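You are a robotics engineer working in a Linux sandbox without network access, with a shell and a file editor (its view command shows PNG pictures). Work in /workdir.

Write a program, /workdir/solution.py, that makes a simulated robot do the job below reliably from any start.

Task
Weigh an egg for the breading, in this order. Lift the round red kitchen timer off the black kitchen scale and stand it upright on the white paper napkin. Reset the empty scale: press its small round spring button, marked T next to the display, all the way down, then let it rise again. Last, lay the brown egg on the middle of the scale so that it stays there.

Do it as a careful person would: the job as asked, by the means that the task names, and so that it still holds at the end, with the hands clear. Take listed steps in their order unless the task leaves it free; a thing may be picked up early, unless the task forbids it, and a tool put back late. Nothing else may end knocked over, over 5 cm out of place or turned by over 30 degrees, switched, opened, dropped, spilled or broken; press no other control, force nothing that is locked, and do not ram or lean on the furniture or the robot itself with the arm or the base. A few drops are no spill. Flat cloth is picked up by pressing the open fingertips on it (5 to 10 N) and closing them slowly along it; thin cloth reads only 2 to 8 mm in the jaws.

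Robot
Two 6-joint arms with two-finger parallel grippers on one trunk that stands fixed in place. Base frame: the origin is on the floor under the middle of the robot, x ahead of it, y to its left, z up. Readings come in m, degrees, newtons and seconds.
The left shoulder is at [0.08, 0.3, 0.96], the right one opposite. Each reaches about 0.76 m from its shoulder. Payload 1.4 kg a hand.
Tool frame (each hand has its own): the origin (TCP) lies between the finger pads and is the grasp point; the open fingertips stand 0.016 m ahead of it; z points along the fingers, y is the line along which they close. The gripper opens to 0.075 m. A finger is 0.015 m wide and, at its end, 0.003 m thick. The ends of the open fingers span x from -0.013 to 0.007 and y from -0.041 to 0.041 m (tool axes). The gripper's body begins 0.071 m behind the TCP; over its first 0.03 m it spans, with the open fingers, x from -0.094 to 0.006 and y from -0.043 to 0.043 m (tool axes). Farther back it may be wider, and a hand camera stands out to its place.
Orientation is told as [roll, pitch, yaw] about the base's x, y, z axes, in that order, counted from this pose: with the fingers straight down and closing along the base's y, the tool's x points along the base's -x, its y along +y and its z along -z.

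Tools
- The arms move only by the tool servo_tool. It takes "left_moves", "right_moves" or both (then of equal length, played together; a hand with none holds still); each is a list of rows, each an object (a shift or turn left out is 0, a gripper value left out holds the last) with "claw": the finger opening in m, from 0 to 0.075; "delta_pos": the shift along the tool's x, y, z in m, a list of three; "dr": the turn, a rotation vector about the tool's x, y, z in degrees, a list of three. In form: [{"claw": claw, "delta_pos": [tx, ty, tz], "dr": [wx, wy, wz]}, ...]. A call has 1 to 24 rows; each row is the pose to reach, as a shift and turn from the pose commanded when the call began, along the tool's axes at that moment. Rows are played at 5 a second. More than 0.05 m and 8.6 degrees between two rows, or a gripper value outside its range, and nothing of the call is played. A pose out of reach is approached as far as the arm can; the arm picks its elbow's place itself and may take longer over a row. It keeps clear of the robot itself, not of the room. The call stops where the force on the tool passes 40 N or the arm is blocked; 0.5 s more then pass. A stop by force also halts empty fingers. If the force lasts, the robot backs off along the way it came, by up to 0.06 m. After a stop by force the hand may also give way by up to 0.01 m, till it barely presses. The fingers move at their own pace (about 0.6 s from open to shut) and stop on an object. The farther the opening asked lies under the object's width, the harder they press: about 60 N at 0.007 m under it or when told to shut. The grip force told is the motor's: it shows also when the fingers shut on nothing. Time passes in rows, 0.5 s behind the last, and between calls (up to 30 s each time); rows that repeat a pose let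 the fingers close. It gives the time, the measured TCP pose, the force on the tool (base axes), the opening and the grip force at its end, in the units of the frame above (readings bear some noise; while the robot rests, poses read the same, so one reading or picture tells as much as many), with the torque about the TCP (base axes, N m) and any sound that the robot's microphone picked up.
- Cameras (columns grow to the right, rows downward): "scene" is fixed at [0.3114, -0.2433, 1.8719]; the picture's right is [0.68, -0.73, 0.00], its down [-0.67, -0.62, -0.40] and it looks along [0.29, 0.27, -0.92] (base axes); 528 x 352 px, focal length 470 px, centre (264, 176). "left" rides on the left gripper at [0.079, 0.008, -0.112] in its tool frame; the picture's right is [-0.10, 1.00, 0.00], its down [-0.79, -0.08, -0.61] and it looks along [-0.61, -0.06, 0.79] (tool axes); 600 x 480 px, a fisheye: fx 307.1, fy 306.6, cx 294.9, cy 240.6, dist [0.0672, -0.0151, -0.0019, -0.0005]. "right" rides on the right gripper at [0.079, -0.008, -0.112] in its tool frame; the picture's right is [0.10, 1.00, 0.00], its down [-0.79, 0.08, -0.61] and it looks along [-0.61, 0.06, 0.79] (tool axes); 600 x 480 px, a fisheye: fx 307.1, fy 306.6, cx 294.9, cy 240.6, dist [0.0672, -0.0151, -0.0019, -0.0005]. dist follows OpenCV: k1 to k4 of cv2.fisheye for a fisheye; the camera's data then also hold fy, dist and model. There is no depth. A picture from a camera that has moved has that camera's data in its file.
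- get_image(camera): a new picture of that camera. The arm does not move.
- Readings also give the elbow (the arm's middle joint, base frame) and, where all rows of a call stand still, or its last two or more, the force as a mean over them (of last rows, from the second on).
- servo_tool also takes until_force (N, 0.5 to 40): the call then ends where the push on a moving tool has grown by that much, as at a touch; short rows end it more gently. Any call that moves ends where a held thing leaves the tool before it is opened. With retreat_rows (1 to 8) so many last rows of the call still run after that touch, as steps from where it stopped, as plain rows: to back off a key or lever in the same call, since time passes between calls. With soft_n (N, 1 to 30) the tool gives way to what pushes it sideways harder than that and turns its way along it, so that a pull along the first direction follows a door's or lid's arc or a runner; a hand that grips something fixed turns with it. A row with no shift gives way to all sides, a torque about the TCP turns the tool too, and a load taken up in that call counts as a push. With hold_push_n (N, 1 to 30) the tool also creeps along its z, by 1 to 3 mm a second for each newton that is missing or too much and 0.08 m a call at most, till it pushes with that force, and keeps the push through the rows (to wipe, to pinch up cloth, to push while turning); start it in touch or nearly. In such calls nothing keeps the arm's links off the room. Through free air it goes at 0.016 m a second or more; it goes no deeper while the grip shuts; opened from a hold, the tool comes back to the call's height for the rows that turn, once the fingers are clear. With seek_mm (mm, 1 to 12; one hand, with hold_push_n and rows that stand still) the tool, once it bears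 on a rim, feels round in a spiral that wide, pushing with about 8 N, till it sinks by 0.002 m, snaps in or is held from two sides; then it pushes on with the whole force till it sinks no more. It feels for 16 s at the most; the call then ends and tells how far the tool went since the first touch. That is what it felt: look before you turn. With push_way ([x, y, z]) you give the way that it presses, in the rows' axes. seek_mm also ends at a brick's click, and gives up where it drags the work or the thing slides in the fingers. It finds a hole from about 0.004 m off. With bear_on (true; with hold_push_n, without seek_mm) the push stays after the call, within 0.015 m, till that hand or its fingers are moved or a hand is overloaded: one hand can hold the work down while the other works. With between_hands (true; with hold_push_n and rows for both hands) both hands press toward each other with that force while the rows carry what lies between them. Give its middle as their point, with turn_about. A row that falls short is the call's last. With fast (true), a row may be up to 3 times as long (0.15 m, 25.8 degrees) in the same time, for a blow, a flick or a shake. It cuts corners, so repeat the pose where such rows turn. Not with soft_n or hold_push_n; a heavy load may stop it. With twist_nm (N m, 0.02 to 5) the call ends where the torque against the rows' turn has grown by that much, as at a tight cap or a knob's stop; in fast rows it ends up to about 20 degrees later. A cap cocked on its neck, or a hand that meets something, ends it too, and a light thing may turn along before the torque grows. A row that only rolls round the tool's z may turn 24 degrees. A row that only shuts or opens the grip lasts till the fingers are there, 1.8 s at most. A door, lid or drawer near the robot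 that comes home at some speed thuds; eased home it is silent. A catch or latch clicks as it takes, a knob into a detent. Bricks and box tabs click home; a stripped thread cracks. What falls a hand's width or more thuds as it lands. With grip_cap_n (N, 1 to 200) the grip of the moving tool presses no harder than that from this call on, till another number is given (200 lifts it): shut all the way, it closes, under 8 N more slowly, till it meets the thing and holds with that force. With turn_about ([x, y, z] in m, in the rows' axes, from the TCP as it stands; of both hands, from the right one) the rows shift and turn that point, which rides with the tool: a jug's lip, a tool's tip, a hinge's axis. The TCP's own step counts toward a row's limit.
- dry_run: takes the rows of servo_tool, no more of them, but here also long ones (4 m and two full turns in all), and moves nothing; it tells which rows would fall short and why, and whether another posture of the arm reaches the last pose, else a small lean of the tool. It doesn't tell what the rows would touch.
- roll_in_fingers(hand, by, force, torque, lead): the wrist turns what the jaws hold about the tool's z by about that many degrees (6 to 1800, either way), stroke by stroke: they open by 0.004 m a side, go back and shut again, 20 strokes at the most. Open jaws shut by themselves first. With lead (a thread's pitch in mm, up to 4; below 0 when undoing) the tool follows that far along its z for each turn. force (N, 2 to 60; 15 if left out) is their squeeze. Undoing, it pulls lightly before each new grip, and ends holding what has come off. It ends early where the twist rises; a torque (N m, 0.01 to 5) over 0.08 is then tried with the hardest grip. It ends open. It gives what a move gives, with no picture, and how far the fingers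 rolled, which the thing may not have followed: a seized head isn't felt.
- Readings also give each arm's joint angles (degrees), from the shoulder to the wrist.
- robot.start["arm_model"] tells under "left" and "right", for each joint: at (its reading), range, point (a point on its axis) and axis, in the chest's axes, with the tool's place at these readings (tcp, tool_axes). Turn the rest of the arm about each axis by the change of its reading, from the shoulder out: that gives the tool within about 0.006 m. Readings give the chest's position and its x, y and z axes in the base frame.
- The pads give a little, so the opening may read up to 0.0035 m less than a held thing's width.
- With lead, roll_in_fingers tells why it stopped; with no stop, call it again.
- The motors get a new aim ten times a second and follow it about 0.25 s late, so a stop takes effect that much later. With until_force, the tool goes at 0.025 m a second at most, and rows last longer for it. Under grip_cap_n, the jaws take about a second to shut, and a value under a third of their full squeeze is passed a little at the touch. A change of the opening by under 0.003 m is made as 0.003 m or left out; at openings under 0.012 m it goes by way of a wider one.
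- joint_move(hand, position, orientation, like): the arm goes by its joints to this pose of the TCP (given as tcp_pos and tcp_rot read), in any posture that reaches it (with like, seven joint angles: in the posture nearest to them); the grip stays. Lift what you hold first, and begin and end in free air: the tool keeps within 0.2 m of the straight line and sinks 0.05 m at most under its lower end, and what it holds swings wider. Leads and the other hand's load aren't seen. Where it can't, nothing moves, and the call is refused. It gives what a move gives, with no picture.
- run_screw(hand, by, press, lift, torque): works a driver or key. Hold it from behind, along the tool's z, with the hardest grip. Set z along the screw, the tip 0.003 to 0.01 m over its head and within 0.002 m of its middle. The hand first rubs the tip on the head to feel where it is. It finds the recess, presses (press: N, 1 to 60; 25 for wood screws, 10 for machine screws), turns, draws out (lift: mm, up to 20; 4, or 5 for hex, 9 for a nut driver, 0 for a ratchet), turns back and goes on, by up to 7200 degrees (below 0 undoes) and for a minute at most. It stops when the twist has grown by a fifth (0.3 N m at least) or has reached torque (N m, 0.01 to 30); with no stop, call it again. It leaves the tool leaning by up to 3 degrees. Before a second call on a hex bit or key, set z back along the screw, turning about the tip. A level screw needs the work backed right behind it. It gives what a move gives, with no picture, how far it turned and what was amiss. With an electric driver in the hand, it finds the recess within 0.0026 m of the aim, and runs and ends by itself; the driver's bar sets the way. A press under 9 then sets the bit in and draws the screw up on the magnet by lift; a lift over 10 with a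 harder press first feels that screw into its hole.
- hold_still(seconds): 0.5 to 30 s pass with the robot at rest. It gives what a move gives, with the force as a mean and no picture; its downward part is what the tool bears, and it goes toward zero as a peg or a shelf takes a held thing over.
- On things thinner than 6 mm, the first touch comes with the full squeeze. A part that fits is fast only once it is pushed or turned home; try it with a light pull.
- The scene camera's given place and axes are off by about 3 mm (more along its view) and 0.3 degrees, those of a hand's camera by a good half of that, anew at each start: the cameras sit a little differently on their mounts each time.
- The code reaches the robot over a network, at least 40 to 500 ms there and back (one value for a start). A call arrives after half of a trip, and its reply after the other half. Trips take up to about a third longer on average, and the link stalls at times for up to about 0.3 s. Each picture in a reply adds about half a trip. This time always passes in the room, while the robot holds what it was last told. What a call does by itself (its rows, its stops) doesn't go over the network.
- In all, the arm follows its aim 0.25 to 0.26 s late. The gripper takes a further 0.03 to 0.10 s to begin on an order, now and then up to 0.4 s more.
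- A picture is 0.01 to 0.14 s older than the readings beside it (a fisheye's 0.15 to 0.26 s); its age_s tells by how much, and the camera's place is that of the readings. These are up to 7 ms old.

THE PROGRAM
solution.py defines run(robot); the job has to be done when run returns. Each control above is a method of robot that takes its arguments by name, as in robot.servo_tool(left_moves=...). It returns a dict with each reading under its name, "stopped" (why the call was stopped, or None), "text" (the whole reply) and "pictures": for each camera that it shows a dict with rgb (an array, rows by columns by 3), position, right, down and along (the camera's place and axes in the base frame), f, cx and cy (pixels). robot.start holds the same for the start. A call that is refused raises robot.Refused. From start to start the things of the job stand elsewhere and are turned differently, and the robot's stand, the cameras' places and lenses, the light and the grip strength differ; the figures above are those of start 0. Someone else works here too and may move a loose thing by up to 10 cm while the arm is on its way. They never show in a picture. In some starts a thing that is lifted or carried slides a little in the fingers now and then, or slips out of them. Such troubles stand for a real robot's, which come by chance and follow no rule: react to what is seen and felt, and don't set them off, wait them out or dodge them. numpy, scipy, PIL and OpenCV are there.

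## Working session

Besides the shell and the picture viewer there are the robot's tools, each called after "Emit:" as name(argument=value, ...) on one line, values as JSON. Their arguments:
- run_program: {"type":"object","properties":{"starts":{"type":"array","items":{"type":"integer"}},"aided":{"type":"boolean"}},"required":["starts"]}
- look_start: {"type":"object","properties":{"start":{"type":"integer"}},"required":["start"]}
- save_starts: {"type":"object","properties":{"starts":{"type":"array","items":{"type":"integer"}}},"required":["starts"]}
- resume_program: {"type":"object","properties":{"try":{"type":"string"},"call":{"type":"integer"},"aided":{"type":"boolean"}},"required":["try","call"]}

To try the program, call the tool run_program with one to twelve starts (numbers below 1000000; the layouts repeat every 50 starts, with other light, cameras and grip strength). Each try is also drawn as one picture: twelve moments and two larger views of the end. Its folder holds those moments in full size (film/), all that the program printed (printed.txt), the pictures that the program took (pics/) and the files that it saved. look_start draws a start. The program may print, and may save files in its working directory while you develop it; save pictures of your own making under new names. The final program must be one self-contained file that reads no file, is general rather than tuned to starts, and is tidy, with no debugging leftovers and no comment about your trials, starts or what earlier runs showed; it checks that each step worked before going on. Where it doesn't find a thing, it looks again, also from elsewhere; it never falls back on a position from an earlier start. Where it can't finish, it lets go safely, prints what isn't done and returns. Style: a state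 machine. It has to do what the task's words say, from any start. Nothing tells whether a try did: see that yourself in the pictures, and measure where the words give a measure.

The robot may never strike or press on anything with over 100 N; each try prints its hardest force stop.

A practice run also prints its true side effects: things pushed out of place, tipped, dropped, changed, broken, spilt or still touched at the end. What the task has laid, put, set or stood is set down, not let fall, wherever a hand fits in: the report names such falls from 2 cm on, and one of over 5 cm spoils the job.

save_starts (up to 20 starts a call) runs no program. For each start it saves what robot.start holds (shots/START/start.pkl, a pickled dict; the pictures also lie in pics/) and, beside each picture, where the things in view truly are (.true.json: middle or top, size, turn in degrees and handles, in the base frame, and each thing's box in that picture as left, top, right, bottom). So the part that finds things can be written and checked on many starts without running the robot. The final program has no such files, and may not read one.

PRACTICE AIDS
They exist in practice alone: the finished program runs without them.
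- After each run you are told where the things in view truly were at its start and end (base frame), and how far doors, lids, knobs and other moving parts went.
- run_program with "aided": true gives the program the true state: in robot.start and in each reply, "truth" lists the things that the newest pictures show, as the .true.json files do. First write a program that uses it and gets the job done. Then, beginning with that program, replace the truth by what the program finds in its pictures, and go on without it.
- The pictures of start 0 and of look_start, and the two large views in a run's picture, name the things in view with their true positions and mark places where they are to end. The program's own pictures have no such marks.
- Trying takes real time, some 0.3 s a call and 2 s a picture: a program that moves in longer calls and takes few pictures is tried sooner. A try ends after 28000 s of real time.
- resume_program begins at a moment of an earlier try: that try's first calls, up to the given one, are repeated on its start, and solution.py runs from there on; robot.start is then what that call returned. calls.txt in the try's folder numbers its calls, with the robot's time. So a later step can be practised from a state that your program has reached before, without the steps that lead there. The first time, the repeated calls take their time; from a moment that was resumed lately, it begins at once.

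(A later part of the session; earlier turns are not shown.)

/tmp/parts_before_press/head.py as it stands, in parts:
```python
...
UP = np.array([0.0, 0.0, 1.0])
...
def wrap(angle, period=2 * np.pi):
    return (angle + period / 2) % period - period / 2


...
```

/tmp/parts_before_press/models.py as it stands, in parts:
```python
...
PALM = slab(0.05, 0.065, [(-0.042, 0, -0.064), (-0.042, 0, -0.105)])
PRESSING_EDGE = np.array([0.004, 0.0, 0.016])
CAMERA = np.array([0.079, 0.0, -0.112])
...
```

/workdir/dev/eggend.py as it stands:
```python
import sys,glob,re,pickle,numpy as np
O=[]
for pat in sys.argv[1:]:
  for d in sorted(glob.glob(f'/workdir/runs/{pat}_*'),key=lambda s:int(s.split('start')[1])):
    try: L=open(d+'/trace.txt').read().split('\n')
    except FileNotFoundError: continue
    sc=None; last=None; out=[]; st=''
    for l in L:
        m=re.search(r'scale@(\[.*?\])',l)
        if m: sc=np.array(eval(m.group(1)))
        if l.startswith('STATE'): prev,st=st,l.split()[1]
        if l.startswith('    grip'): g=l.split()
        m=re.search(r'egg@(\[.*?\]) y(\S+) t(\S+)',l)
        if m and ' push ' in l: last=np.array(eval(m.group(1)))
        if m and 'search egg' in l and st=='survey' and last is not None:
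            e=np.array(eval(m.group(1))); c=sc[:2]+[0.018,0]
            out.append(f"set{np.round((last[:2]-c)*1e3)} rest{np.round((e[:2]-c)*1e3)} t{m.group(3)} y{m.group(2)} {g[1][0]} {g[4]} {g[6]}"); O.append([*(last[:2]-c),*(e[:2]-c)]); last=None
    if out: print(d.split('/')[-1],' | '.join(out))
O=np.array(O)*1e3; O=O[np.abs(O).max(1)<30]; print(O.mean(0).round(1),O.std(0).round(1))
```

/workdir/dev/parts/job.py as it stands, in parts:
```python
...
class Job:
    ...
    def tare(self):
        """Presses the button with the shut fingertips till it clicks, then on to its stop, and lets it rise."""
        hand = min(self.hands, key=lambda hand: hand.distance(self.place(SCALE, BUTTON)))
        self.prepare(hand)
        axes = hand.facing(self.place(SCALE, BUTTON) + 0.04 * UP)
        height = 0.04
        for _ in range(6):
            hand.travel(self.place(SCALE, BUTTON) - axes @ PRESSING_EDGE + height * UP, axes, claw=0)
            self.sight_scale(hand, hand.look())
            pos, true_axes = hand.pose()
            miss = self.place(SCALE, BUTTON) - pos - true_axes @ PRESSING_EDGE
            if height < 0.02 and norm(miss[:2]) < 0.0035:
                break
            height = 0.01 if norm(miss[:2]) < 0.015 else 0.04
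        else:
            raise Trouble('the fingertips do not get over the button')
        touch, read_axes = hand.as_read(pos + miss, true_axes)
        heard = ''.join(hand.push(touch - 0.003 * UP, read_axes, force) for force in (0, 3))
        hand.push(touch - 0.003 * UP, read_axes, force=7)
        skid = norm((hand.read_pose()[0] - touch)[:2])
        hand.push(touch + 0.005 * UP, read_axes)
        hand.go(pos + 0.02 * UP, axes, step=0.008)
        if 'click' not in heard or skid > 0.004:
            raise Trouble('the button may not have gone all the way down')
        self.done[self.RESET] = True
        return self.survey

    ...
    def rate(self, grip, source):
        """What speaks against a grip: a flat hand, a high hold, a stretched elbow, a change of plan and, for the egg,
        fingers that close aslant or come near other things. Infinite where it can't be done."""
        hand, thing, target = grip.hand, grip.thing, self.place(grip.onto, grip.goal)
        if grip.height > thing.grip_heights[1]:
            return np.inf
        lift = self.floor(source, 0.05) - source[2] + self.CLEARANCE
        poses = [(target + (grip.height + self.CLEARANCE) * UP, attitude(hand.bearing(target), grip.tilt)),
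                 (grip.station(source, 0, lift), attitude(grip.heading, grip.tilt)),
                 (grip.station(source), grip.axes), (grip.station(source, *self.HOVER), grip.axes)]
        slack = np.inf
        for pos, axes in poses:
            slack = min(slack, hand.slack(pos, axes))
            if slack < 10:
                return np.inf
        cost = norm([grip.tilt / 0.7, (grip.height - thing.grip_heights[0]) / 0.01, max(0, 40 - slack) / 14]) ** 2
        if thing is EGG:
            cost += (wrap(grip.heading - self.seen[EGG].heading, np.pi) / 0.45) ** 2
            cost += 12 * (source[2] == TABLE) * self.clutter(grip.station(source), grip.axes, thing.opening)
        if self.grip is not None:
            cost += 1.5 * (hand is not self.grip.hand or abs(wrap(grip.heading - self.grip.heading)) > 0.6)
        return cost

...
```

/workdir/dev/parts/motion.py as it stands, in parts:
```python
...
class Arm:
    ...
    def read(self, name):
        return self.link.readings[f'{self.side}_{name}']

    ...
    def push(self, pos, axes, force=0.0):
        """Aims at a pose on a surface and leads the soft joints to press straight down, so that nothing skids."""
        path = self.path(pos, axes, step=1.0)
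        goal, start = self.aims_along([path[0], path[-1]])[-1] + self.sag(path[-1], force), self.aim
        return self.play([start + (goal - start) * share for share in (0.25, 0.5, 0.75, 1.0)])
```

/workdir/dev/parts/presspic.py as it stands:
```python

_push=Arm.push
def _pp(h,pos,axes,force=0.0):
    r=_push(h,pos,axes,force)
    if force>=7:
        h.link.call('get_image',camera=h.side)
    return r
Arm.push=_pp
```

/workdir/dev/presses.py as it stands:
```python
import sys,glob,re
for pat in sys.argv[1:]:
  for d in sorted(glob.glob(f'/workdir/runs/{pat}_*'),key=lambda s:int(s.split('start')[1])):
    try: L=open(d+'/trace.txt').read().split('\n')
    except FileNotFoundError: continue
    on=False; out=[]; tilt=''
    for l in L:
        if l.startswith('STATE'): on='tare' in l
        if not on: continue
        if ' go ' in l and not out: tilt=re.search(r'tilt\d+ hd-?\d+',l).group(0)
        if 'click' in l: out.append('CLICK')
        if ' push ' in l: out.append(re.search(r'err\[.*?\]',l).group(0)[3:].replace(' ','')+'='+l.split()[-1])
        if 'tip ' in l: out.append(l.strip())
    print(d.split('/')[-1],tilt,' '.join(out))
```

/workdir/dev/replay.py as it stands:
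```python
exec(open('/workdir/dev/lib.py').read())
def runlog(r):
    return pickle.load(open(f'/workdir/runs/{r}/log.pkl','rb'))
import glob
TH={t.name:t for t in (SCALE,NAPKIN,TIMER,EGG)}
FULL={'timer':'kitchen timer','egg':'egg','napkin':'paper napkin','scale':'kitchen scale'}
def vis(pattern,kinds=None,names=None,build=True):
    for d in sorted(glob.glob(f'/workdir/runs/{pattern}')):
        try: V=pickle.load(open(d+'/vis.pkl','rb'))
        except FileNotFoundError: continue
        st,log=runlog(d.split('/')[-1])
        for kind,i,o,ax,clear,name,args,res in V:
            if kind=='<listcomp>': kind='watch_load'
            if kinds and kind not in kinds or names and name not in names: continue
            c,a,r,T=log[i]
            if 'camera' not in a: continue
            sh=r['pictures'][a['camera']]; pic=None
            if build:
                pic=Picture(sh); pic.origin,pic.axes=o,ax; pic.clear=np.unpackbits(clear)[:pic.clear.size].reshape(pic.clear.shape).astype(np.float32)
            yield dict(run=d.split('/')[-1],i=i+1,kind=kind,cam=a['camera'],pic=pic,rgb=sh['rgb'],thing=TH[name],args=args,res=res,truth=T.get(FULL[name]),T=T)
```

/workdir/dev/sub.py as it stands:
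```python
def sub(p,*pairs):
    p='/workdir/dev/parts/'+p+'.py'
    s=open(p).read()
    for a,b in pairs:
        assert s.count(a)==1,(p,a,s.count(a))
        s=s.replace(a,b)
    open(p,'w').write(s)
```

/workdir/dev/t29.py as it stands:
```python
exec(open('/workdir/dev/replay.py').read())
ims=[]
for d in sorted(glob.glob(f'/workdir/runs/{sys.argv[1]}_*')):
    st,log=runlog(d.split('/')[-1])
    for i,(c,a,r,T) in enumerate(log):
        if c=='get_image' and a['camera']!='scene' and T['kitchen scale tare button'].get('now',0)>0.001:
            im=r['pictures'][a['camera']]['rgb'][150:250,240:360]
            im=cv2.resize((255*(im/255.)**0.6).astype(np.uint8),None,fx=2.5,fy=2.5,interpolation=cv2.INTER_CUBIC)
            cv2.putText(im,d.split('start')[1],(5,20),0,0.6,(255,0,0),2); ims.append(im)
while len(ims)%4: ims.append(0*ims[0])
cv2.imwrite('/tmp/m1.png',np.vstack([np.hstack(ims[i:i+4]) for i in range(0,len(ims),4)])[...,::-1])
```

View /tmp/m1.png

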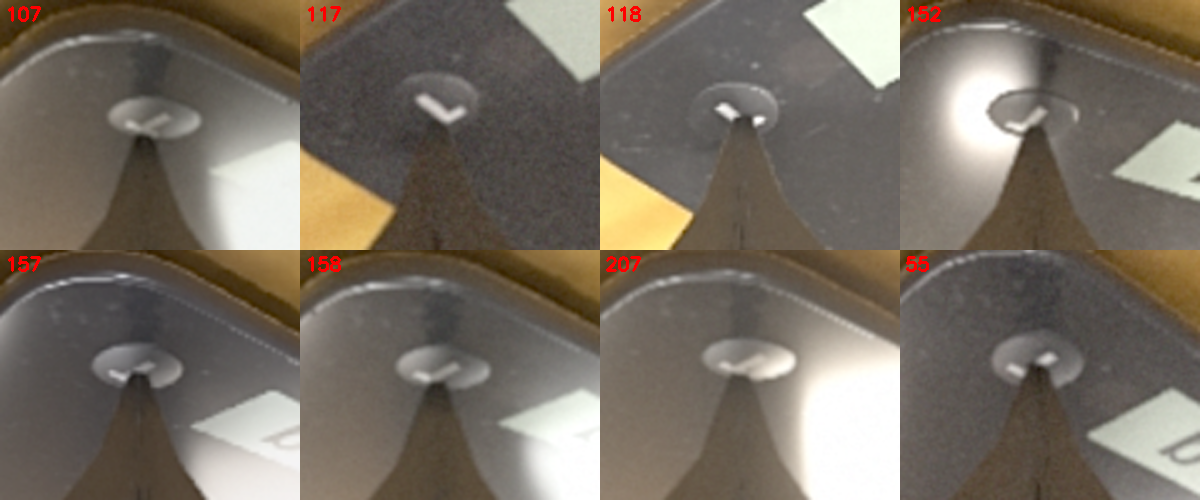

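```bash
cd /workdir; python3 - <<'E'
exec(open('dev/sub.py').read())
sub('models',('PRESSING_EDGE = np.array([0.004, 0.0, 0.016])','PRESSING_EDGE = np.array([0.001, 0.0, 0.0205])  # of the shut fingertips'))
sub('job',
('''        heard = ''.join(hand.push(touch - 0.003 * UP, read_axes, force) for force in (0, 3))
        hand.push(touch - 0.003 * UP, read_axes, force=7)
''','''        heard = ''.join(hand.push(touch - 0.004 * UP, read_axes, force) for force in (0, 3))
        hand.push(touch - 0.004 * UP, read_axes, force=7)
'''),
('skid > 0.004','skid > 0.005'),
('abs(wrap(grip.heading - self.grip.heading)) > 0.6)','abs(wrap(grip.heading - self.grip.heading)) > 0.25)'))
E
grep -n PRESSING_EDGE -B2 -A3 dev/parts/models.py; dev/build.sh debug.py presspic.py
```

```text
67-               (0.015, 0.012, 0), (0, 0.022, -0.03)]
68-PALM = slab(0.05, 0.065, [(-0.042, 0, -0.064), (-0.042, 0, -0.105)])
69:PRESSING_EDGE = np.array([0.001, 0.0, 0.0205])  # of the shut fingertips
70-CAMERA = np.array([0.079, 0.0, -0.112])
71-CAMERA_ROOM = 0.021                             # the least height of the camera over a surface
72-
1144 /workdir/solution.py
```

Emit:
run_program(starts=[107,157,158,207,117,118,105,202,159,163,164,166], aided=true)

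```text
start 107: the program ran to its end; ended at 229 s after 122 calls; force stops 0; side effects: none; picture: runs/021_start107/film.png
truly, at the start (base frame, m): kitchen timer middle [0.61, 0.05, 0.935], turned -90.0 degrees; paper napkin middle [0.568, -0.172, 0.901], its own corners [[0.479, -0.14, 0.9], [0.56, -0.266, 0.9], [0.56, -0.266, 0.901], [0.479, -0.14, 0.901]], 54% lying open; kitchen scale tare button middle [0.504, -0.005, 0.919], slid to -0.0 (shut 0.0, open 0.002); egg middle [0.604, 0.202, 0.921], turned -32.0 degrees; kitchen scale pan top [0.608, 0.05, 0.918], turned -90.0 degrees; kitchen scale middle [0.59, 0.05, 0.909], turned -90.0 degrees; dial middle [0.61, 0.05, 0.966], turned to 0.0 degrees (shut 0.0, open 355.0)
truly, at the end (base frame, m): kitchen timer middle [0.569, -0.173, 0.918], turned -108.0 degrees; paper napkin middle [0.568, -0.172, 0.901], its own corners [[0.479, -0.14, 0.9], [0.56, -0.266, 0.9], [0.56, -0.266, 0.901], [0.479, -0.14, 0.901]], 54% lying open; kitchen scale tare button middle [0.504, -0.005, 0.919], slid to -0.0 (shut 0.0, open 0.002); egg middle [0.613, 0.045, 0.937], turned -20.0 degrees; kitchen scale pan top [0.608, 0.05, 0.918], turned -90.0 degrees
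truly, parts that move: kitchen scale tare button slides from 0 (shut) to 2 (open) mm: -0 at the start, -0 to 2 on the way, -0 at the end; dial turns from 0 (shut) to 355 (open) degrees: 0 at the start, 0 to 0 on the way, 0 at the end
The job is done.
su take pu su tare su take pu su take pu su co su

start 157: the program ran to its end; ended at 191 s after 117 calls; force stops 0; side effects: none; picture: runs/021_start157/film.png
truly, at the start (base frame, m): kitchen timer middle [0.61, 0.05, 0.935], turned -90.0 degrees; paper napkin middle [0.568, -0.172, 0.901], its own corners [[0.479, -0.14, 0.9], [0.56, -0.266, 0.9], [0.56, -0.266, 0.901], [0.479, -0.14, 0.901]], 54% lying open; kitchen scale tare button middle [0.504, -0.005, 0.919], slid to -0.0 (shut 0.0, open 0.002); egg middle [0.604, 0.202, 0.921], turned -32.0 degrees; kitchen scale pan top [0.608, 0.05, 0.918], turned -90.0 degrees; kitchen scale middle [0.59, 0.05, 0.909], turned -90.0 degrees; dial middle [0.61, 0.05, 0.966], turned to 0.0 degrees (shut 0.0, open 355.0)
truly, at the end (base frame, m): kitchen timer middle [0.563, -0.174, 0.918], turned -108.0 degrees; paper napkin middle [0.568, -0.172, 0.901], its own corners [[0.479, -0.14, 0.9], [0.56, -0.266, 0.9], [0.56, -0.266, 0.901], [0.479, -0.14, 0.901]], 54% lying open; kitchen scale tare button middle [0.504, -0.005, 0.919], slid to -0.0 (shut 0.0, open 0.002); egg middle [0.612, 0.044, 0.937], turned -29.0 degrees; kitchen scale pan top [0.608, 0.05, 0.918], turned -90.0 degrees
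truly, parts that move: kitchen scale tare button slides from 0 (shut) to 2 (open) mm: -0 at the start, -0 to 2 on the way, -0 at the end; dial turns from 0 (shut) to 355 (open) degrees: 0 at the start, 0 to 0 on the way, 0 at the end
The job is done.
su take pu su tare su take pu su take pu su co su

start 158: the program ran to its end; ended at 147 s after 92 calls; force stops 0; side effects: none; picture: runs/021_start158/film.png
truly, at the start (base frame, m): kitchen timer middle [0.61, 0.05, 0.935], turned -90.0 degrees; paper napkin middle [0.568, -0.172, 0.901], its own corners [[0.479, -0.14, 0.9], [0.56, -0.266, 0.9], [0.56, -0.266, 0.901], [0.479, -0.14, 0.901]], 54% lying open; kitchen scale tare button middle [0.504, -0.005, 0.919], slid to -0.0 (shut 0.0, open 0.002); egg middle [0.621, 0.35, 0.921], turned -138.0 degrees; kitchen scale pan top [0.608, 0.05, 0.918], turned -90.0 degrees; kitchen scale middle [0.59, 0.05, 0.909], turned -90.0 degrees; dial middle [0.61, 0.05, 0.966], turned to 0.0 degrees (shut 0.0, open 355.0); small ramekin middle [0.695, 0.525, 0.923], turned -90.0 degrees
truly, at the end (base frame, m): kitchen timer middle [0.567, -0.173, 0.918], turned -108.0 degrees; paper napkin middle [0.568, -0.172, 0.901], its own corners [[0.479, -0.14, 0.9], [0.56, -0.266, 0.9], [0.56, -0.266, 0.901], [0.479, -0.14, 0.901]], 54% lying open; kitchen scale tare button middle [0.504, -0.005, 0.919], slid to -0.0 (shut 0.0, open 0.002); egg middle [0.601, 0.047, 0.937], turned 159.0 degrees; kitchen scale pan top [0.608, 0.05, 0.918], turned -90.0 degrees
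truly, parts that move: kitchen scale tare button slides from 0 (shut) to 2 (open) mm: -0 at the start, -0 to 2 on the way, -0 at the end; dial turns from 0 (shut) to 355 (open) degrees: 0 at the start, 0 to 0 on the way, 0 at the end
The job is done.
su take pu su tare su take pu su co su

start 207: the program ran to its end; ended at 136 s after 90 calls; force stops 0; side effects: none; picture: runs/021_start207/film.png
truly, at the start (base frame, m): kitchen timer middle [0.61, 0.05, 0.935], turned -90.0 degrees; paper napkin middle [0.568, -0.172, 0.901], its own corners [[0.479, -0.14, 0.9], [0.56, -0.266, 0.9], [0.56, -0.266, 0.901], [0.479, -0.14, 0.901]], 54% lying open; kitchen scale tare button middle [0.504, -0.005, 0.919], slid to -0.0 (shut 0.0, open 0.002); egg middle [0.604, 0.202, 0.921], turned -32.0 degrees; kitchen scale pan top [0.608, 0.05, 0.918], turned -90.0 degrees; kitchen scale middle [0.59, 0.05, 0.909], turned -90.0 degrees; dial middle [0.61, 0.05, 0.966], turned to 0.0 degrees (shut 0.0, open 355.0)
truly, at the end (base frame, m): kitchen timer middle [0.568, -0.173, 0.918], turned -108.0 degrees; paper napkin middle [0.568, -0.172, 0.901], its own corners [[0.479, -0.14, 0.9], [0.56, -0.266, 0.9], [0.56, -0.266, 0.901], [0.479, -0.14, 0.901]], 54% lying open; kitchen scale tare button middle [0.504, -0.005, 0.919], slid to -0.0 (shut 0.0, open 0.002); egg middle [0.623, 0.052, 0.937], turned -19.0 degrees; kitchen scale pan top [0.608, 0.05, 0.918], turned -90.0 degrees
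truly, parts that move: kitchen scale tare button slides from 0 (shut) to 2 (open) mm: -0 at the start, -0 to 2 on the way, -0 at the end; dial turns from 0 (shut) to 355 (open) degrees: 0 at the start, 0 to 0 on the way, 0 at the end
The job is done.
su take pu su tare su take pu su co su

start 117: the program ran to its end; ended at 131 s after 87 calls; force stops 0; side effects: none; picture: runs/021_start117/film.png
truly, at the start (base frame, m): kitchen timer middle [0.56, 0.1, 0.935], turned -90.0 degrees; paper napkin middle [0.518, -0.122, 0.901], its own corners [[0.429, -0.09, 0.9], [0.51, -0.216, 0.9], [0.51, -0.216, 0.901], [0.429, -0.09, 0.901]], 54% lying open; kitchen scale tare button middle [0.454, 0.045, 0.919], slid to -0.0 (shut 0.0, open 0.002); egg middle [0.575, 0.358, 0.921], turned 170.0 degrees; kitchen scale pan top [0.558, 0.1, 0.918], turned -90.0 degrees; dial middle [0.56, 0.1, 0.966], turned to 0.0 degrees (shut 0.0, open 355.0); kitchen scale middle [0.54, 0.1, 0.909], turned -90.0 degrees; tongs middle [0.639, -0.512, 0.915], turned -92.0 degrees; rectangular dish middle [0.722, 0.353, 0.934], turned -90.0 degrees
truly, at the end (base frame, m): kitchen timer middle [0.513, -0.114, 0.918], turned -111.0 degrees; paper napkin middle [0.518, -0.122, 0.901], its own corners [[0.429, -0.09, 0.9], [0.51, -0.216, 0.9], [0.51, -0.216, 0.901], [0.429, -0.09, 0.901]], 54% lying open; kitchen scale tare button middle [0.454, 0.045, 0.919], slid to -0.0 (shut 0.0, open 0.002); egg middle [0.557, 0.1, 0.938], turned 153.0 degrees; kitchen scale pan top [0.558, 0.1, 0.918], turned -90.0 degrees; small ramekin middle [0.645, 0.575, 0.923], turned -90.0 degrees; tongs middle [0.639, -0.512, 0.915], turned -92.0 degrees
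truly, parts that move: kitchen scale tare button slides from 0 (shut) to 2 (open) mm: -0 at the start, -0 to 2 on the way, -0 at the end; dial turns from 0 (shut) to 355 (open) degrees: 0 at the start, 0 to 0 on the way, 0 at the end
The job is done.
su take pu su tare su take pu su co su

start 118: the program ran to its end; ended at 179 s after 126 calls; force stops 0; side effects: none; picture: runs/021_start118/film.png
truly, at the start (base frame, m): kitchen timer middle [0.56, 0.1, 0.935], turned -90.0 degrees; paper napkin middle [0.518, -0.122, 0.901], its own corners [[0.429, -0.09, 0.9], [0.51, -0.216, 0.9], [0.51, -0.216, 0.901], [0.429, -0.09, 0.901]], 54% lying open; kitchen scale tare button middle [0.454, 0.045, 0.919], slid to -0.0 (shut 0.0, open 0.002); egg middle [0.39, 0.205, 0.921], turned -90.0 degrees; kitchen scale pan top [0.558, 0.1, 0.918], turned -90.0 degrees; dial middle [0.56, 0.1, 0.966], turned to 0.0 degrees (shut 0.0, open 355.0); kitchen scale middle [0.54, 0.1, 0.909], turned -90.0 degrees; tongs middle [0.639, -0.512, 0.915], turned -92.0 degrees; rectangular dish middle [0.722, 0.353, 0.934], turned -90.0 degrees
truly, at the end (base frame, m): kitchen timer middle [0.525, -0.123, 0.918], turned -100.0 degrees; paper napkin middle [0.518, -0.122, 0.901], its own corners [[0.429, -0.09, 0.9], [0.51, -0.216, 0.9], [0.51, -0.216, 0.901], [0.429, -0.09, 0.901]], 54% lying open; kitchen scale tare button middle [0.454, 0.045, 0.919], slid to -0.0 (shut 0.0, open 0.002); egg middle [0.56, 0.097, 0.937], turned -32.0 degrees; kitchen scale pan top [0.558, 0.1, 0.918], turned -90.0 degrees; tongs middle [0.639, -0.512, 0.915], turned -92.0 degrees; small ramekin middle [0.645, 0.575, 0.923], turned -90.0 degrees
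truly, parts that move: kitchen scale tare button slides from 0 (shut) to 2 (open) mm: -0 at the start, -0 to 2 on the way, -0 at the end; dial turns from 0 (shut) to 355 (open) degrees: 0 at the start, 0 to 0.2 on the way, 0.2 at the end
take: the fingers missed the timer
The job is done.
su take re su take pu su tare su take pu su take pu su co su

start 105: the program ran to its end; ended at 176 s after 128 calls; force stops 0; side effects: none; picture: runs/021_start105/film.png
truly, at the start (base frame, m): kitchen timer middle [0.56, 0.05, 0.935], turned -90.0 degrees; paper napkin middle [0.518, -0.172, 0.901], its own corners [[0.429, -0.14, 0.9], [0.51, -0.266, 0.9], [0.51, -0.266, 0.901], [0.429, -0.14, 0.901]], 54% lying open; kitchen scale tare button middle [0.454, -0.005, 0.919], slid to -0.0 (shut 0.0, open 0.002); egg middle [0.499, 0.35, 0.921], turned -33.0 degrees; kitchen scale pan top [0.558, 0.05, 0.918], turned -90.0 degrees; dial middle [0.56, 0.05, 0.966], turned to 0.0 degrees (shut 0.0, open 355.0); kitchen scale middle [0.54, 0.05, 0.909], turned -90.0 degrees; small ramekin middle [0.645, 0.525, 0.923], turned -90.0 degrees; rectangular dish middle [0.722, 0.303, 0.934], turned -90.0 degrees; tongs middle [0.639, -0.562, 0.915], turned -92.0 degrees; fork middle [0.69, 0.445, 0.911], turned -4.0 degrees
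truly, at the end (base frame, m): kitchen timer middle [0.518, -0.172, 0.918], turned -111.0 degrees; paper napkin middle [0.521, -0.171, 0.901], its own corners [[0.432, -0.14, 0.9], [0.516, -0.265, 0.9], [0.516, -0.264, 0.906], [0.432, -0.14, 0.901]], 54% lying open; kitchen scale tare button middle [0.454, -0.005, 0.919], slid to -0.0 (shut 0.0, open 0.002); egg middle [0.56, 0.048, 0.937], turned -22.0 degrees; kitchen scale pan top [0.558, 0.05, 0.918], turned -90.0 degrees; dial middle [0.518, -0.172, 0.949], turned to 0.0 degrees (shut 0.0, open 355.0); small ramekin middle [0.645, 0.525, 0.923], turned -90.0 degrees; tongs middle [0.639, -0.562, 0.915], turned -92.0 degrees
truly, parts that move: kitchen scale tare button slides from 0 (shut) to 2 (open) mm: -0 at the start, -0 to 2 on the way, -0 at the end; dial turns from 0 (shut) to 355 (open) degrees: 0 at the start, 0 to 0 on the way, 0 at the end
The job is done.
su take pu su tare su take pu su take pu su co su

start 202: the program ran to its end; ended at 189 s after 121 calls; force stops 0; side effects: none; picture: runs/021_start202/film.png
truly, at the start (base frame, m): kitchen timer middle [0.66, -0.05, 0.935], turned -90.0 degrees; paper napkin middle [0.618, -0.272, 0.901], its own corners [[0.529, -0.24, 0.9], [0.61, -0.366, 0.9], [0.61, -0.366, 0.901], [0.529, -0.24, 0.901]], 54% lying open; kitchen scale tare button middle [0.554, -0.105, 0.919], slid to -0.0 (shut 0.0, open 0.002); egg middle [0.525, 0.24, 0.921], turned -162.0 degrees; kitchen scale pan top [0.658, -0.05, 0.918], turned -90.0 degrees; kitchen scale middle [0.64, -0.05, 0.909], turned -90.0 degrees; dial middle [0.66, -0.05, 0.966], turned to 0.0 degrees (shut 0.0, open 355.0)
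truly, at the end (base frame, m): kitchen timer middle [0.619, -0.273, 0.918], turned -111.0 degrees; paper napkin middle [0.618, -0.272, 0.901], its own corners [[0.529, -0.24, 0.9], [0.61, -0.366, 0.9], [0.61, -0.366, 0.901], [0.529, -0.24, 0.901]], 54% lying open; kitchen scale tare button middle [0.554, -0.105, 0.919], slid to -0.0 (shut 0.0, open 0.002); egg middle [0.645, -0.057, 0.937], turned 177.0 degrees; kitchen scale pan top [0.658, -0.05, 0.918], turned -90.0 degrees; dial middle [0.619, -0.273, 0.949], turned to 0.0 degrees (shut 0.0, open 355.0)
truly, parts that move: kitchen scale tare button slides from 0 (shut) to 2 (open) mm: -0 at the start, -0 to 2 on the way, -0 at the end; dial turns from 0 (shut) to 355 (open) degrees: 0 at the start, 0 to 0 on the way, 0 at the end
The job is done.
su take pu su tare su take pu su take pu su co su

start 159: the program ran to its end; ended at 134 s after 86 calls; force stops 0; side effects: none; picture: runs/021_start159/film.png
truly, at the start (base frame, m): kitchen timer middle [0.56, 0.1, 0.935], turned -90.0 degrees; paper napkin middle [0.518, -0.122, 0.901], its own corners [[0.429, -0.09, 0.9], [0.51, -0.216, 0.9], [0.51, -0.216, 0.901], [0.429, -0.09, 0.901]], 54% lying open; kitchen scale tare button middle [0.454, 0.045, 0.919], slid to -0.0 (shut 0.0, open 0.002); egg middle [0.507, 0.39, 0.921], turned 20.0 degrees; kitchen scale pan top [0.558, 0.1, 0.918], turned -90.0 degrees; dial middle [0.56, 0.1, 0.966], turned to 0.0 degrees (shut 0.0, open 355.0); kitchen scale middle [0.54, 0.1, 0.909], turned -90.0 degrees; tongs middle [0.639, -0.512, 0.915], turned -92.0 degrees; rectangular dish middle [0.722, 0.353, 0.934], turned -90.0 degrees; small ramekin middle [0.645, 0.575, 0.923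], turned -90.0 degrees
truly, at the end (base frame, m): kitchen timer middle [0.519, -0.119, 0.918], turned -111.0 degrees; paper napkin middle [0.517, -0.121, 0.901], its own corners [[0.429, -0.089, 0.9], [0.509, -0.215, 0.9], [0.509, -0.215, 0.901], [0.429, -0.089, 0.901]], 54% lying open; kitchen scale tare button middle [0.454, 0.045, 0.919], slid to -0.0 (shut 0.0, open 0.002); egg middle [0.561, 0.096, 0.938], turned -23.0 degrees; kitchen scale pan top [0.558, 0.1, 0.918], turned -90.0 degrees; tongs middle [0.639, -0.512, 0.915], turned -92.0 degrees; small ramekin middle [0.645, 0.575, 0.923], turned -90.0 degrees
truly, parts that move: kitchen scale tare button slides from 0 (shut) to 2 (open) mm: -0 at the start, -0 to 2 on the way, -0 at the end; dial turns from 0 (shut) to 355 (open) degrees: 0 at the start, 0 to 0 on the way, 0 at the end
The job is done.
su take pu su tare su take pu su co su

start 163: the program ran to its end; ended at 130 s after 90 calls; force stops 0; side effects: none; picture: runs/021_start163/film.png
truly, at the start (base frame, m): kitchen timer middle [0.56, 0.1, 0.935], turned -90.0 degrees; paper napkin middle [0.518, -0.122, 0.901], its own corners [[0.429, -0.09, 0.9], [0.51, -0.216, 0.9], [0.51, -0.216, 0.901], [0.429, -0.09, 0.901]], 54% lying open; kitchen scale tare button middle [0.454, 0.045, 0.919], slid to -0.0 (shut 0.0, open 0.002); egg middle [0.496, 0.35, 0.921], turned 138.0 degrees; kitchen scale pan top [0.558, 0.1, 0.918], turned -90.0 degrees; dial middle [0.56, 0.1, 0.966], turned to 0.0 degrees (shut 0.0, open 355.0); kitchen scale middle [0.54, 0.1, 0.909], turned -90.0 degrees; tongs middle [0.639, -0.512, 0.915], turned -92.0 degrees; rectangular dish middle [0.722, 0.353, 0.934], turned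 -90.0 degrees
truly, at the end (base frame, m): kitchen timer middle [0.516, -0.119, 0.918], turned -109.0 degrees; paper napkin middle [0.518, -0.122, 0.901], its own corners [[0.429, -0.09, 0.9], [0.51, -0.216, 0.9], [0.51, -0.216, 0.901], [0.429, -0.09, 0.901]], 54% lying open; kitchen scale tare button middle [0.454, 0.045, 0.919], slid to -0.0 (shut 0.0, open 0.002); egg middle [0.549, 0.096, 0.937], turned 145.0 degrees; kitchen scale pan top [0.558, 0.1, 0.918], turned -90.0 degrees; tongs middle [0.639, -0.512, 0.915], turned -92.0 degrees; small ramekin middle [0.645, 0.575, 0.923], turned -90.0 degrees
truly, parts that move: kitchen scale tare button slides from 0 (shut) to 2 (open) mm: -0 at the start, -0 to 2 on the way, -0 at the end; dial turns from 0 (shut) to 355 (open) degrees: 0 at the start, 0 to 0 on the way, 0 at the end
The job is done.
su take pu su tare su take pu su co su

start 164: the program ran to its end; ended at 139 s after 90 calls; force stops 0; side effects: none; picture: runs/021_start164/film.png
truly, at the start (base frame, m): kitchen timer middle [0.61, 0.0, 0.935], turned -90.0 degrees; paper napkin middle [0.568, -0.222, 0.901], its own corners [[0.479, -0.19, 0.9], [0.56, -0.316, 0.9], [0.56, -0.316, 0.901], [0.479, -0.19, 0.901]], 54% lying open; kitchen scale tare button middle [0.504, -0.055, 0.919], slid to -0.0 (shut 0.0, open 0.002); egg middle [0.617, 0.232, 0.921], turned 0.0 degrees; kitchen scale pan top [0.608, 0.0, 0.918], turned -90.0 degrees; kitchen scale middle [0.59, 0.0, 0.909], turned -90.0 degrees; small ramekin middle [0.695, 0.475, 0.923], turned -90.0 degrees; dial middle [0.61, 0.0, 0.966], turned to 0.0 degrees (shut 0.0, open 355.0)
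truly, at the end (base frame, m): kitchen timer middle [0.563, -0.221, 0.918], turned -110.0 degrees; paper napkin middle [0.568, -0.222, 0.901], its own corners [[0.479, -0.19, 0.9], [0.56, -0.316, 0.9], [0.56, -0.316, 0.901], [0.479, -0.19, 0.901]], 54% lying open; kitchen scale tare button middle [0.504, -0.055, 0.919], slid to -0.0 (shut 0.0, open 0.002); egg middle [0.618, -0.003, 0.937], turned -38.0 degrees; kitchen scale pan top [0.608, 0.0, 0.918], turned -90.0 degrees; dial middle [0.563, -0.221, 0.949], turned to 0.0 degrees (shut 0.0, open 355.0)
truly, parts that move: kitchen scale tare button slides from 0 (shut) to 2 (open) mm: -0 at the start, -0 to 2 on the way, -0 at the end; dial turns from 0 (shut) to 355 (open) degrees: 0 at the start, 0 to 0 on the way, 0 at the end
The job is done.
su take pu su tare su take pu su co su

start 166: the program ran to its end; ended at 131 s after 82 calls; force stops 0; side effects: none; picture: runs/021_start166/film.png
truly, at the start (base frame, m): kitchen timer middle [0.56, 0.05, 0.935], turned -90.0 degrees; paper napkin middle [0.518, -0.172, 0.901], its own corners [[0.429, -0.14, 0.9], [0.51, -0.266, 0.9], [0.51, -0.266, 0.901], [0.429, -0.14, 0.901]], 54% lying open; kitchen scale tare button middle [0.454, -0.005, 0.919], slid to -0.0 (shut 0.0, open 0.002); egg middle [0.497, 0.192, 0.921], turned 62.0 degrees; kitchen scale pan top [0.558, 0.05, 0.918], turned -90.0 degrees; small ramekin middle [0.645, 0.525, 0.923], turned -90.0 degrees; tongs middle [0.639, -0.562, 0.915], turned -92.0 degrees
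truly, at the end (base frame, m): kitchen timer middle [0.507, -0.171, 0.918], turned -108.0 degrees; paper napkin middle [0.516, -0.172, 0.901], its own corners [[0.428, -0.14, 0.9], [0.509, -0.266, 0.9], [0.509, -0.266, 0.901], [0.428, -0.14, 0.901]], 54% lying open; kitchen scale tare button middle [0.454, -0.005, 0.919], slid to -0.0 (shut 0.0, open 0.002); egg middle [0.57, 0.051, 0.937], turned -15.0 degrees; kitchen scale pan top [0.558, 0.05, 0.918], turned -90.0 degrees; dial middle [0.507, -0.171, 0.949], turned to 0.9 degrees (shut 0.0, open 355.0); small ramekin middle [0.645, 0.525, 0.923], turned -90.0 degrees; tongs middle [0.639, -0.562, 0.915], turned -92.0 degrees
truly, parts that move: kitchen scale tare button slides from 0 (shut) to 2 (open) mm: -0 at the start, -0 to 2 on the way, -0 at the end; dial turns from 0 (shut) to 355 (open) degrees: 0 at the start, 0 to 0.9 on the way, 0.9 at the end
put: the right arm was stopped: stopped in row 5 (right hand): the held thing left the tool; the commanded pose is now the measured one
The job is done.
su take pu re su tare su take pu su co su
```

```bash
cd /workdir; python3 dev/presses.py 021; python3 dev/sumr.py 021; python3 dev/eggend.py 021; python3 dev/t29.py 021; echo; awk '/STATE take/{f=1} f{print} /STATE recover/{exit}' runs/021_start118/trace.txt | cut -c1-200; echo;  awk '/STATE put/{f=1} f{print} /STATE tare/{exit}' runs/021_start166/trace.txt | cut -c1-200
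```

```text
021_start105 tilt23 hd36 [-0.9,-0.4,2.6]=0.0003 CLICK [-0.5,-1.1,0.6]=0.002 [-1.7,0.2,-0.3]=0.002 [-1.1,-1.6,-1.1]=-0.0
021_start107 tilt35 hd33 [1.1,2.0,4.7]=0.0001 CLICK [1.3,1.0,2.2]=0.0014 [1.2,0.1,0.5]=0.002 [2.3,1.0,4.9]=-0.0
021_start117 tilt20 hd-33 CLICK [1.7,-2.9,3.5]=0.0002 CLICK [2.4,-1.4,1.1]=0.0017 [1.9,-1.5,0.1]=0.002 [0.2,0.0,-1.2]=-0.0
021_start118 tilt20 hd-34 [-0.4,0.2,2.1]=-0.0 CLICK [-0.1,0.6,-1.3]=0.002 [-0.4,0.6,-1.7]=0.002 [0.8,-0.3,-0.9]=-0.0
021_start157 tilt32 hd34 CLICK [1.0,1.9,2.7]=0.0006 [1.7,1.0,0.3]=0.002 [1.3,0.9,-0.7]=0.002 [1.6,2.0,-2.4]=-0.0
021_start158 tilt34 hd33 CLICK [-0.4,0.7,1.8]=0.002 [0.1,-0.8,1.5]=0.002 [-0.9,0.1,0.7]=0.002 [0.9,0.0,2.8]=-0.0
021_start159 tilt20 hd-33 CLICK [0.2,-0.3,1.2]=0.0015 [0.6,0.8,-0.3]=0.002 [-0.1,0.3,-2.0]=0.002 [-1.1,0.7,0.7]=-0.0
021_start163 tilt19 hd-33 CLICK [-1.8,0.5,-0.1]=0.002 [-2.8,-0.5,-0.7]=0.002 [-2.2,0.8,-1.8]=0.002 [-2.3,-0.2,-3.5]=-0.0
021_start164 tilt28 hd29 [0.2,1.5,3.3]=0.0 CLICK [0.5,-0.3,1.2]=0.002 [-0.7,1.3,-0.2]=0.002 [-0.2,1.0,0.1]=-0.0
021_start166 tilt22 hd37 CLICK [-0.8,-1.4,2.8]=0.0019 [-1.7,-0.8,1.2]=0.002 [-0.5,-2.3,0.5]=0.002 [-1.8,-0.6,-1.7]=-0.0
021_start202 tilt28 hd21 CLICK [-0.7,1.7,2.5]=0.0011 [-1.0,1.5,-0.8]=0.002 [-1.2,1.7,-1.7]=0.002 [-1.7,-0.1,-1.9]=-0.0
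021_start207 tilt34 hd34 CLICK [-2.0,0.5,3.1]=0.0013 [-0.9,-1.5,1.7]=0.002 [-1.6,-1.0,0.9]=0.002 [-1.0,0.0,-1.7]=-0.0
021_start105 minbend35 maxerr6 r:tilt30/hd39/w0.0614 l:tilt34/hd-31/w0.0419 l:tilt34/hd-36/w0.0419 Tmoved#8:79@152>80 Tmoved#9:15@80>86
021_start107 minbend22 maxerr6 r:tilt56/hd32/w0.06 l:tilt44/hd-30/w0.042 l:tilt46/hd-34/w0.0415 
021_start117 minbend36 maxerr6 l:tilt50/hd-22/w0.0606 l:tilt34/hd-4/w0.0424 
021_start118 minbend28 maxerr6 l:tilt48/hd-22/w0.0612 l:tilt30/hd-75/w0.0424 l:tilt32/hd-32/w0.0412 Tmoved#12:54@92>93
      PRINT take: the fingers missed the timer
021_start157 minbend22 maxerr6 r:tilt56/hd33/w0.0601 l:tilt44/hd-30/w0.0418 l:tilt46/hd-25/w0.0412 
021_start158 minbend20 maxerr5 r:tilt56/hd32/w0.0603 l:tilt44/hd35/w0.0418 
021_start159 minbend32 maxerr4 l:tilt46/hd-21/w0.0608 l:tilt28/hd23/w0.0419 
021_start163 minbend26 maxerr7 l:tilt46/hd-28/w0.0608 l:tilt28/hd-34/w0.0414 Tmoved#8:49@151>98
021_start164 minbend33 maxerr9 r:tilt52/hd28/w0.0609 l:tilt54/hd3/w0.042 
021_start166 minbend36 maxerr6 r:tilt46/hd35/w0.0608 l:tilt36/hd45/w0.0429 
      TEXT 24 stopped in row 5 (right hand): the held thing left the tool; the commanded pose is now the measured one
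      PRINT put: the right arm was stopped: stopped in row 5 (right hand): the held thing left the tool; the commanded pose is now the measured one
021_start202 minbend29 maxerr8 r:tilt52/hd22/w0.0604 l:tilt54/hd14/w0.0422 r:tilt56/hd-4/w0.0429 
021_start207 minbend22 maxerr6 r:tilt56/hd33/w0.0605 l:tilt44/hd-39/w0.0419 
021_start105 set[ 6. -6.] rest[15. -2.] t25 y-31.0 l tilt34 goal[16.0, | set[ 2. -2.] rest[ 2. -2.] t25 y-22.0 l tilt34 goal[16.0,
021_start107 set[ 7. -5.] rest[16. -2.] t25 y-30.0 l tilt44 goal[16.0, | set[ 5. -6.] rest[ 5. -5.] t25 y-20.0 l tilt46 goal[16.0,
021_start117 set[-2. -2.] rest[-1.  0.] t12 y153.0 l tilt34 goal[16.0,
021_start118 set[ 5. -4.] rest[15. -3.] t25 y-41.0 l tilt30 goal[16.0, | set[ 2. -3.] rest[ 2. -3.] t25 y-32.0 l tilt32 goal[16.0,
021_start157 set[ 8. -6.] rest[16. -4.] t24 y-29.0 l tilt44 goal[16.0, | set[ 4. -6.] rest[ 4. -6.] t25 y-29.0 l tilt46 goal[16.0,
021_start158 set[-4.  0.] rest[-7. -3.] t25 y159.0 l tilt44 goal[16.0,
021_start159 set[ 3. -3.] rest[ 3. -4.] t12 y-23.0 l tilt28 goal[16.0,
021_start163 set[-5. -1.] rest[-9. -4.] t25 y145.0 l tilt28 goal[16.0,
021_start164 set[ 2. -3.] rest[10. -3.] t25 y-38.0 l tilt54 goal[16.0,
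021_start166 set[ 5. -5.] rest[12.  1.] t25 y-15.0 l tilt36 goal[16.0,
021_start202 set[-32.  31.] rest[-32.  31.] t0 y155.0 l tilt54 goal[-19.0, | set[-6. -1.] rest[-13.  -7.] t25 y177.0 r tilt56 goal[16.0,
021_start207 set[ 7. -3.] rest[15.  2.] t25 y-19.0 l tilt44 goal[16.0,
[ 2.4 -3.5  5.3 -2.8] [4.3 1.9 9.1 2.3]

STATE take 5.9
    grip left cost1.5 hd-23 tilt48 h0.022 goal[0.0, 0.0, 0.0] napkin
  #4 t10.5 go left [0.446, 0.354, 1.03] err[-3.6, 2.7, -0.6] bend48 tilt14 hd8 op0.0752 
    mount [-1.3, -2.1, -0.2] [0.441, 0.3589, 1.0289] hd-172 like0.00 sup[69, 70] n[39, 40]
  #6 t13.2 go left [0.446, 0.134, 1.035] err[3.2, -0.2, -0.9] bend43 tilt20 hd-23 op0.0752 
    locate True shift[-6.5, -4.0, 0.4] twist[-0.3, 0.0, -2.3] [0.5437, 0.0959, 0.8997] hd-1 like0.89 sup[90, 100] n[125, 43]
  #8 t16.0 go left [0.503, 0.115, 1.01] err[-1.5, -1.2, -0.8] bend80 tilt48 hd-23 op0.0752 
    locate True shift[-4.9, -4.9, -2.5] twist[-0.0, 0.4, -1.5] [0.5373, 0.095, 0.9032] hd2 like0.57 sup[85, 100] n[123, 46]
    search timer [0.5617, 0.0936, 0.9169] hd0 like0.93 sup[100, 95, 76, 49] n[43, 21, 21, 70] timer@[0.56, 0.1, 0.935] y-90.0 t0
    grip left cost1.4 hd-22 tilt48 h0.022 goal[0.0, 0.0, 0.0] napkin
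    locate True shift[-4.9, -4.9, -2.5] twist[0.0, 0.5, -1.5] [0.5382, 0.0946, 0.9011] hd1 like0.58 sup[85, 100] n[123, 46]
    search timer [0.5617, 0.0936, 0.9169] hd0 like0.93 sup[100, 95, 81, 50] n[43, 21, 21, 70] timer@[0.56, 0.1, 0.935] y-90.0 t0
  #12 t19.9 go left [0.52, 0.111, 0.952] err[1.8, 2.1, 0.4] bend86 tilt48 hd-22 op0.0752 
    follow [0.5741, 0.0866, 0.9185] hd-22 like0.80 sup[71, 0, 0, 28] n[42, 20, 20, 74] timer@[0.605, 0.071, 0.935] y-86.0 t0
  #14 t22.2 go left [0.574, 0.087, 0.94] err[2.0, -0.4, 2.5] bend68 tilt49 hd-22 op0.0752 
    follow [0.5752, 0.0893, 0.9166] hd-22 like0.37 sup[34, 4, 11, 13] n[62, 28, 28, 92] timer@[0.606, 0.071, 0.935] y-85.0 t0
PRINT take: the fingers missed the timer
STATE recover 26.1

STATE put 26.6
  #17 t28.5 go right [0.561, 0.05, 0.963] err[1.2, -0.3, 1.3] bend36 tilt46 hd35 op0.0606 timer@[0.56, 0.051, 0.958] y-90.0 t0
  #18 t30.6 go right [0.548, -0.017, 0.963] err[0.8, -0.9, -1.2] bend60 tilt46 hd29 op0.0606 timer@[0.546, -0.016, 0.956] y-96.0 t1
    load [17.1, -1.0, 14.6] [0.5476, -0.0197, 0.9398] [0.549, -0.0191, 0.9102] hd29 like-0.12 sup[39, 0, 0, 48] n[46, 30, 31, 85] timer@[0.546, -0.016, 0.956] y-96.0 t1
  #20 t33.7 go right [0.533, -0.095, 0.962] err[-0.7, 0.4, 0.4] bend78 tilt46 hd22 op0.0606 timer@[0.53, -0.092, 0.957] y-103.0 t0
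    load [16.0, -0.4, 17.3] [0.5335, -0.0943, 0.9394] [0.5312, -0.0941, 0.9102] hd22 like-0.09 sup[39, 0, 3, 35] n[46, 30, 31, 86] timer@[0.529, -0.092, 0.956] y-103.0 t0
  #22 t36.6 go right [0.515, -0.174, 0.964] err[0.5, 2.5, -1.0] bend90 tilt46 hd16 op0.0606 timer@[0.512, -0.167, 0.957] y-109.0 t0
    load [17.2, 1.3, 15.5] [0.5142, -0.1709, 0.9394] [0.5147, -0.1706, 0.9099] hd16 like-0.13 sup[34, 0, 6, 34] n[47, 30, 31, 87] timer@[0.512, -0.167, 0.957] y-109.0 t0
    search napkin [0.518, -0.1767, 0.8997] hd124 like0.74 sup[100] n[151] napkin@[0.518, -0.172, 0.901] yNone tNone
     TEXT 24 stopped in row 5 (right hand): the held thing left the tool; the commanded pose is now the measured one
PRINT put: the right arm was stopped: stopped in row 5 (right hand): the held thing left the tool; the commanded pose is now the measured one
STATE recover 40.4
  #27 t44.9 go right [0.492, -0.182, 0.991] err[-1.7, -0.1, -1.2] bend99 tilt51 hd16 op0.0746 
STATE survey 44.9
  #28 t46.5 go right [0.452, -0.193, 1.03] err[-0.8, -0.9, -4.2] bend98 tilt51 hd16 op0.0746 
  #29 t50.6 go right [0.244, -0.484, 1.05] err[-2.2, 1.5, 2.2] bend78 tilt15 hd-45 op0.0746 
    search scale [0.5373, 0.0476, 0.9] hd0 like0.81 sup[100, 100] n[53, 24] scale@[0.54, 0.05, 0.909] y-90.0 t0
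    search napkin [0.5148, -0.1748, 0.9] hd123 like0.74 sup[100] n[38] napkin@[0.516, -0.172, 0.901] yNone tNone
    search timer [0.504, -0.1748, 0.9] hd0 like0.97 sup[100, 0, 58, 79] n[24, 12, 12, 24] timer@[0.507, -0.171, 0.918] y-108.0 t0
    search timer [0.5045, -0.1748, 0.9] hd0 like0.97 sup[100, 0, 58, 79] n[24, 12, 12, 24] timer@[0.507, -0.171, 0.918] y-108.0 t0
STATE tare 50.6
```

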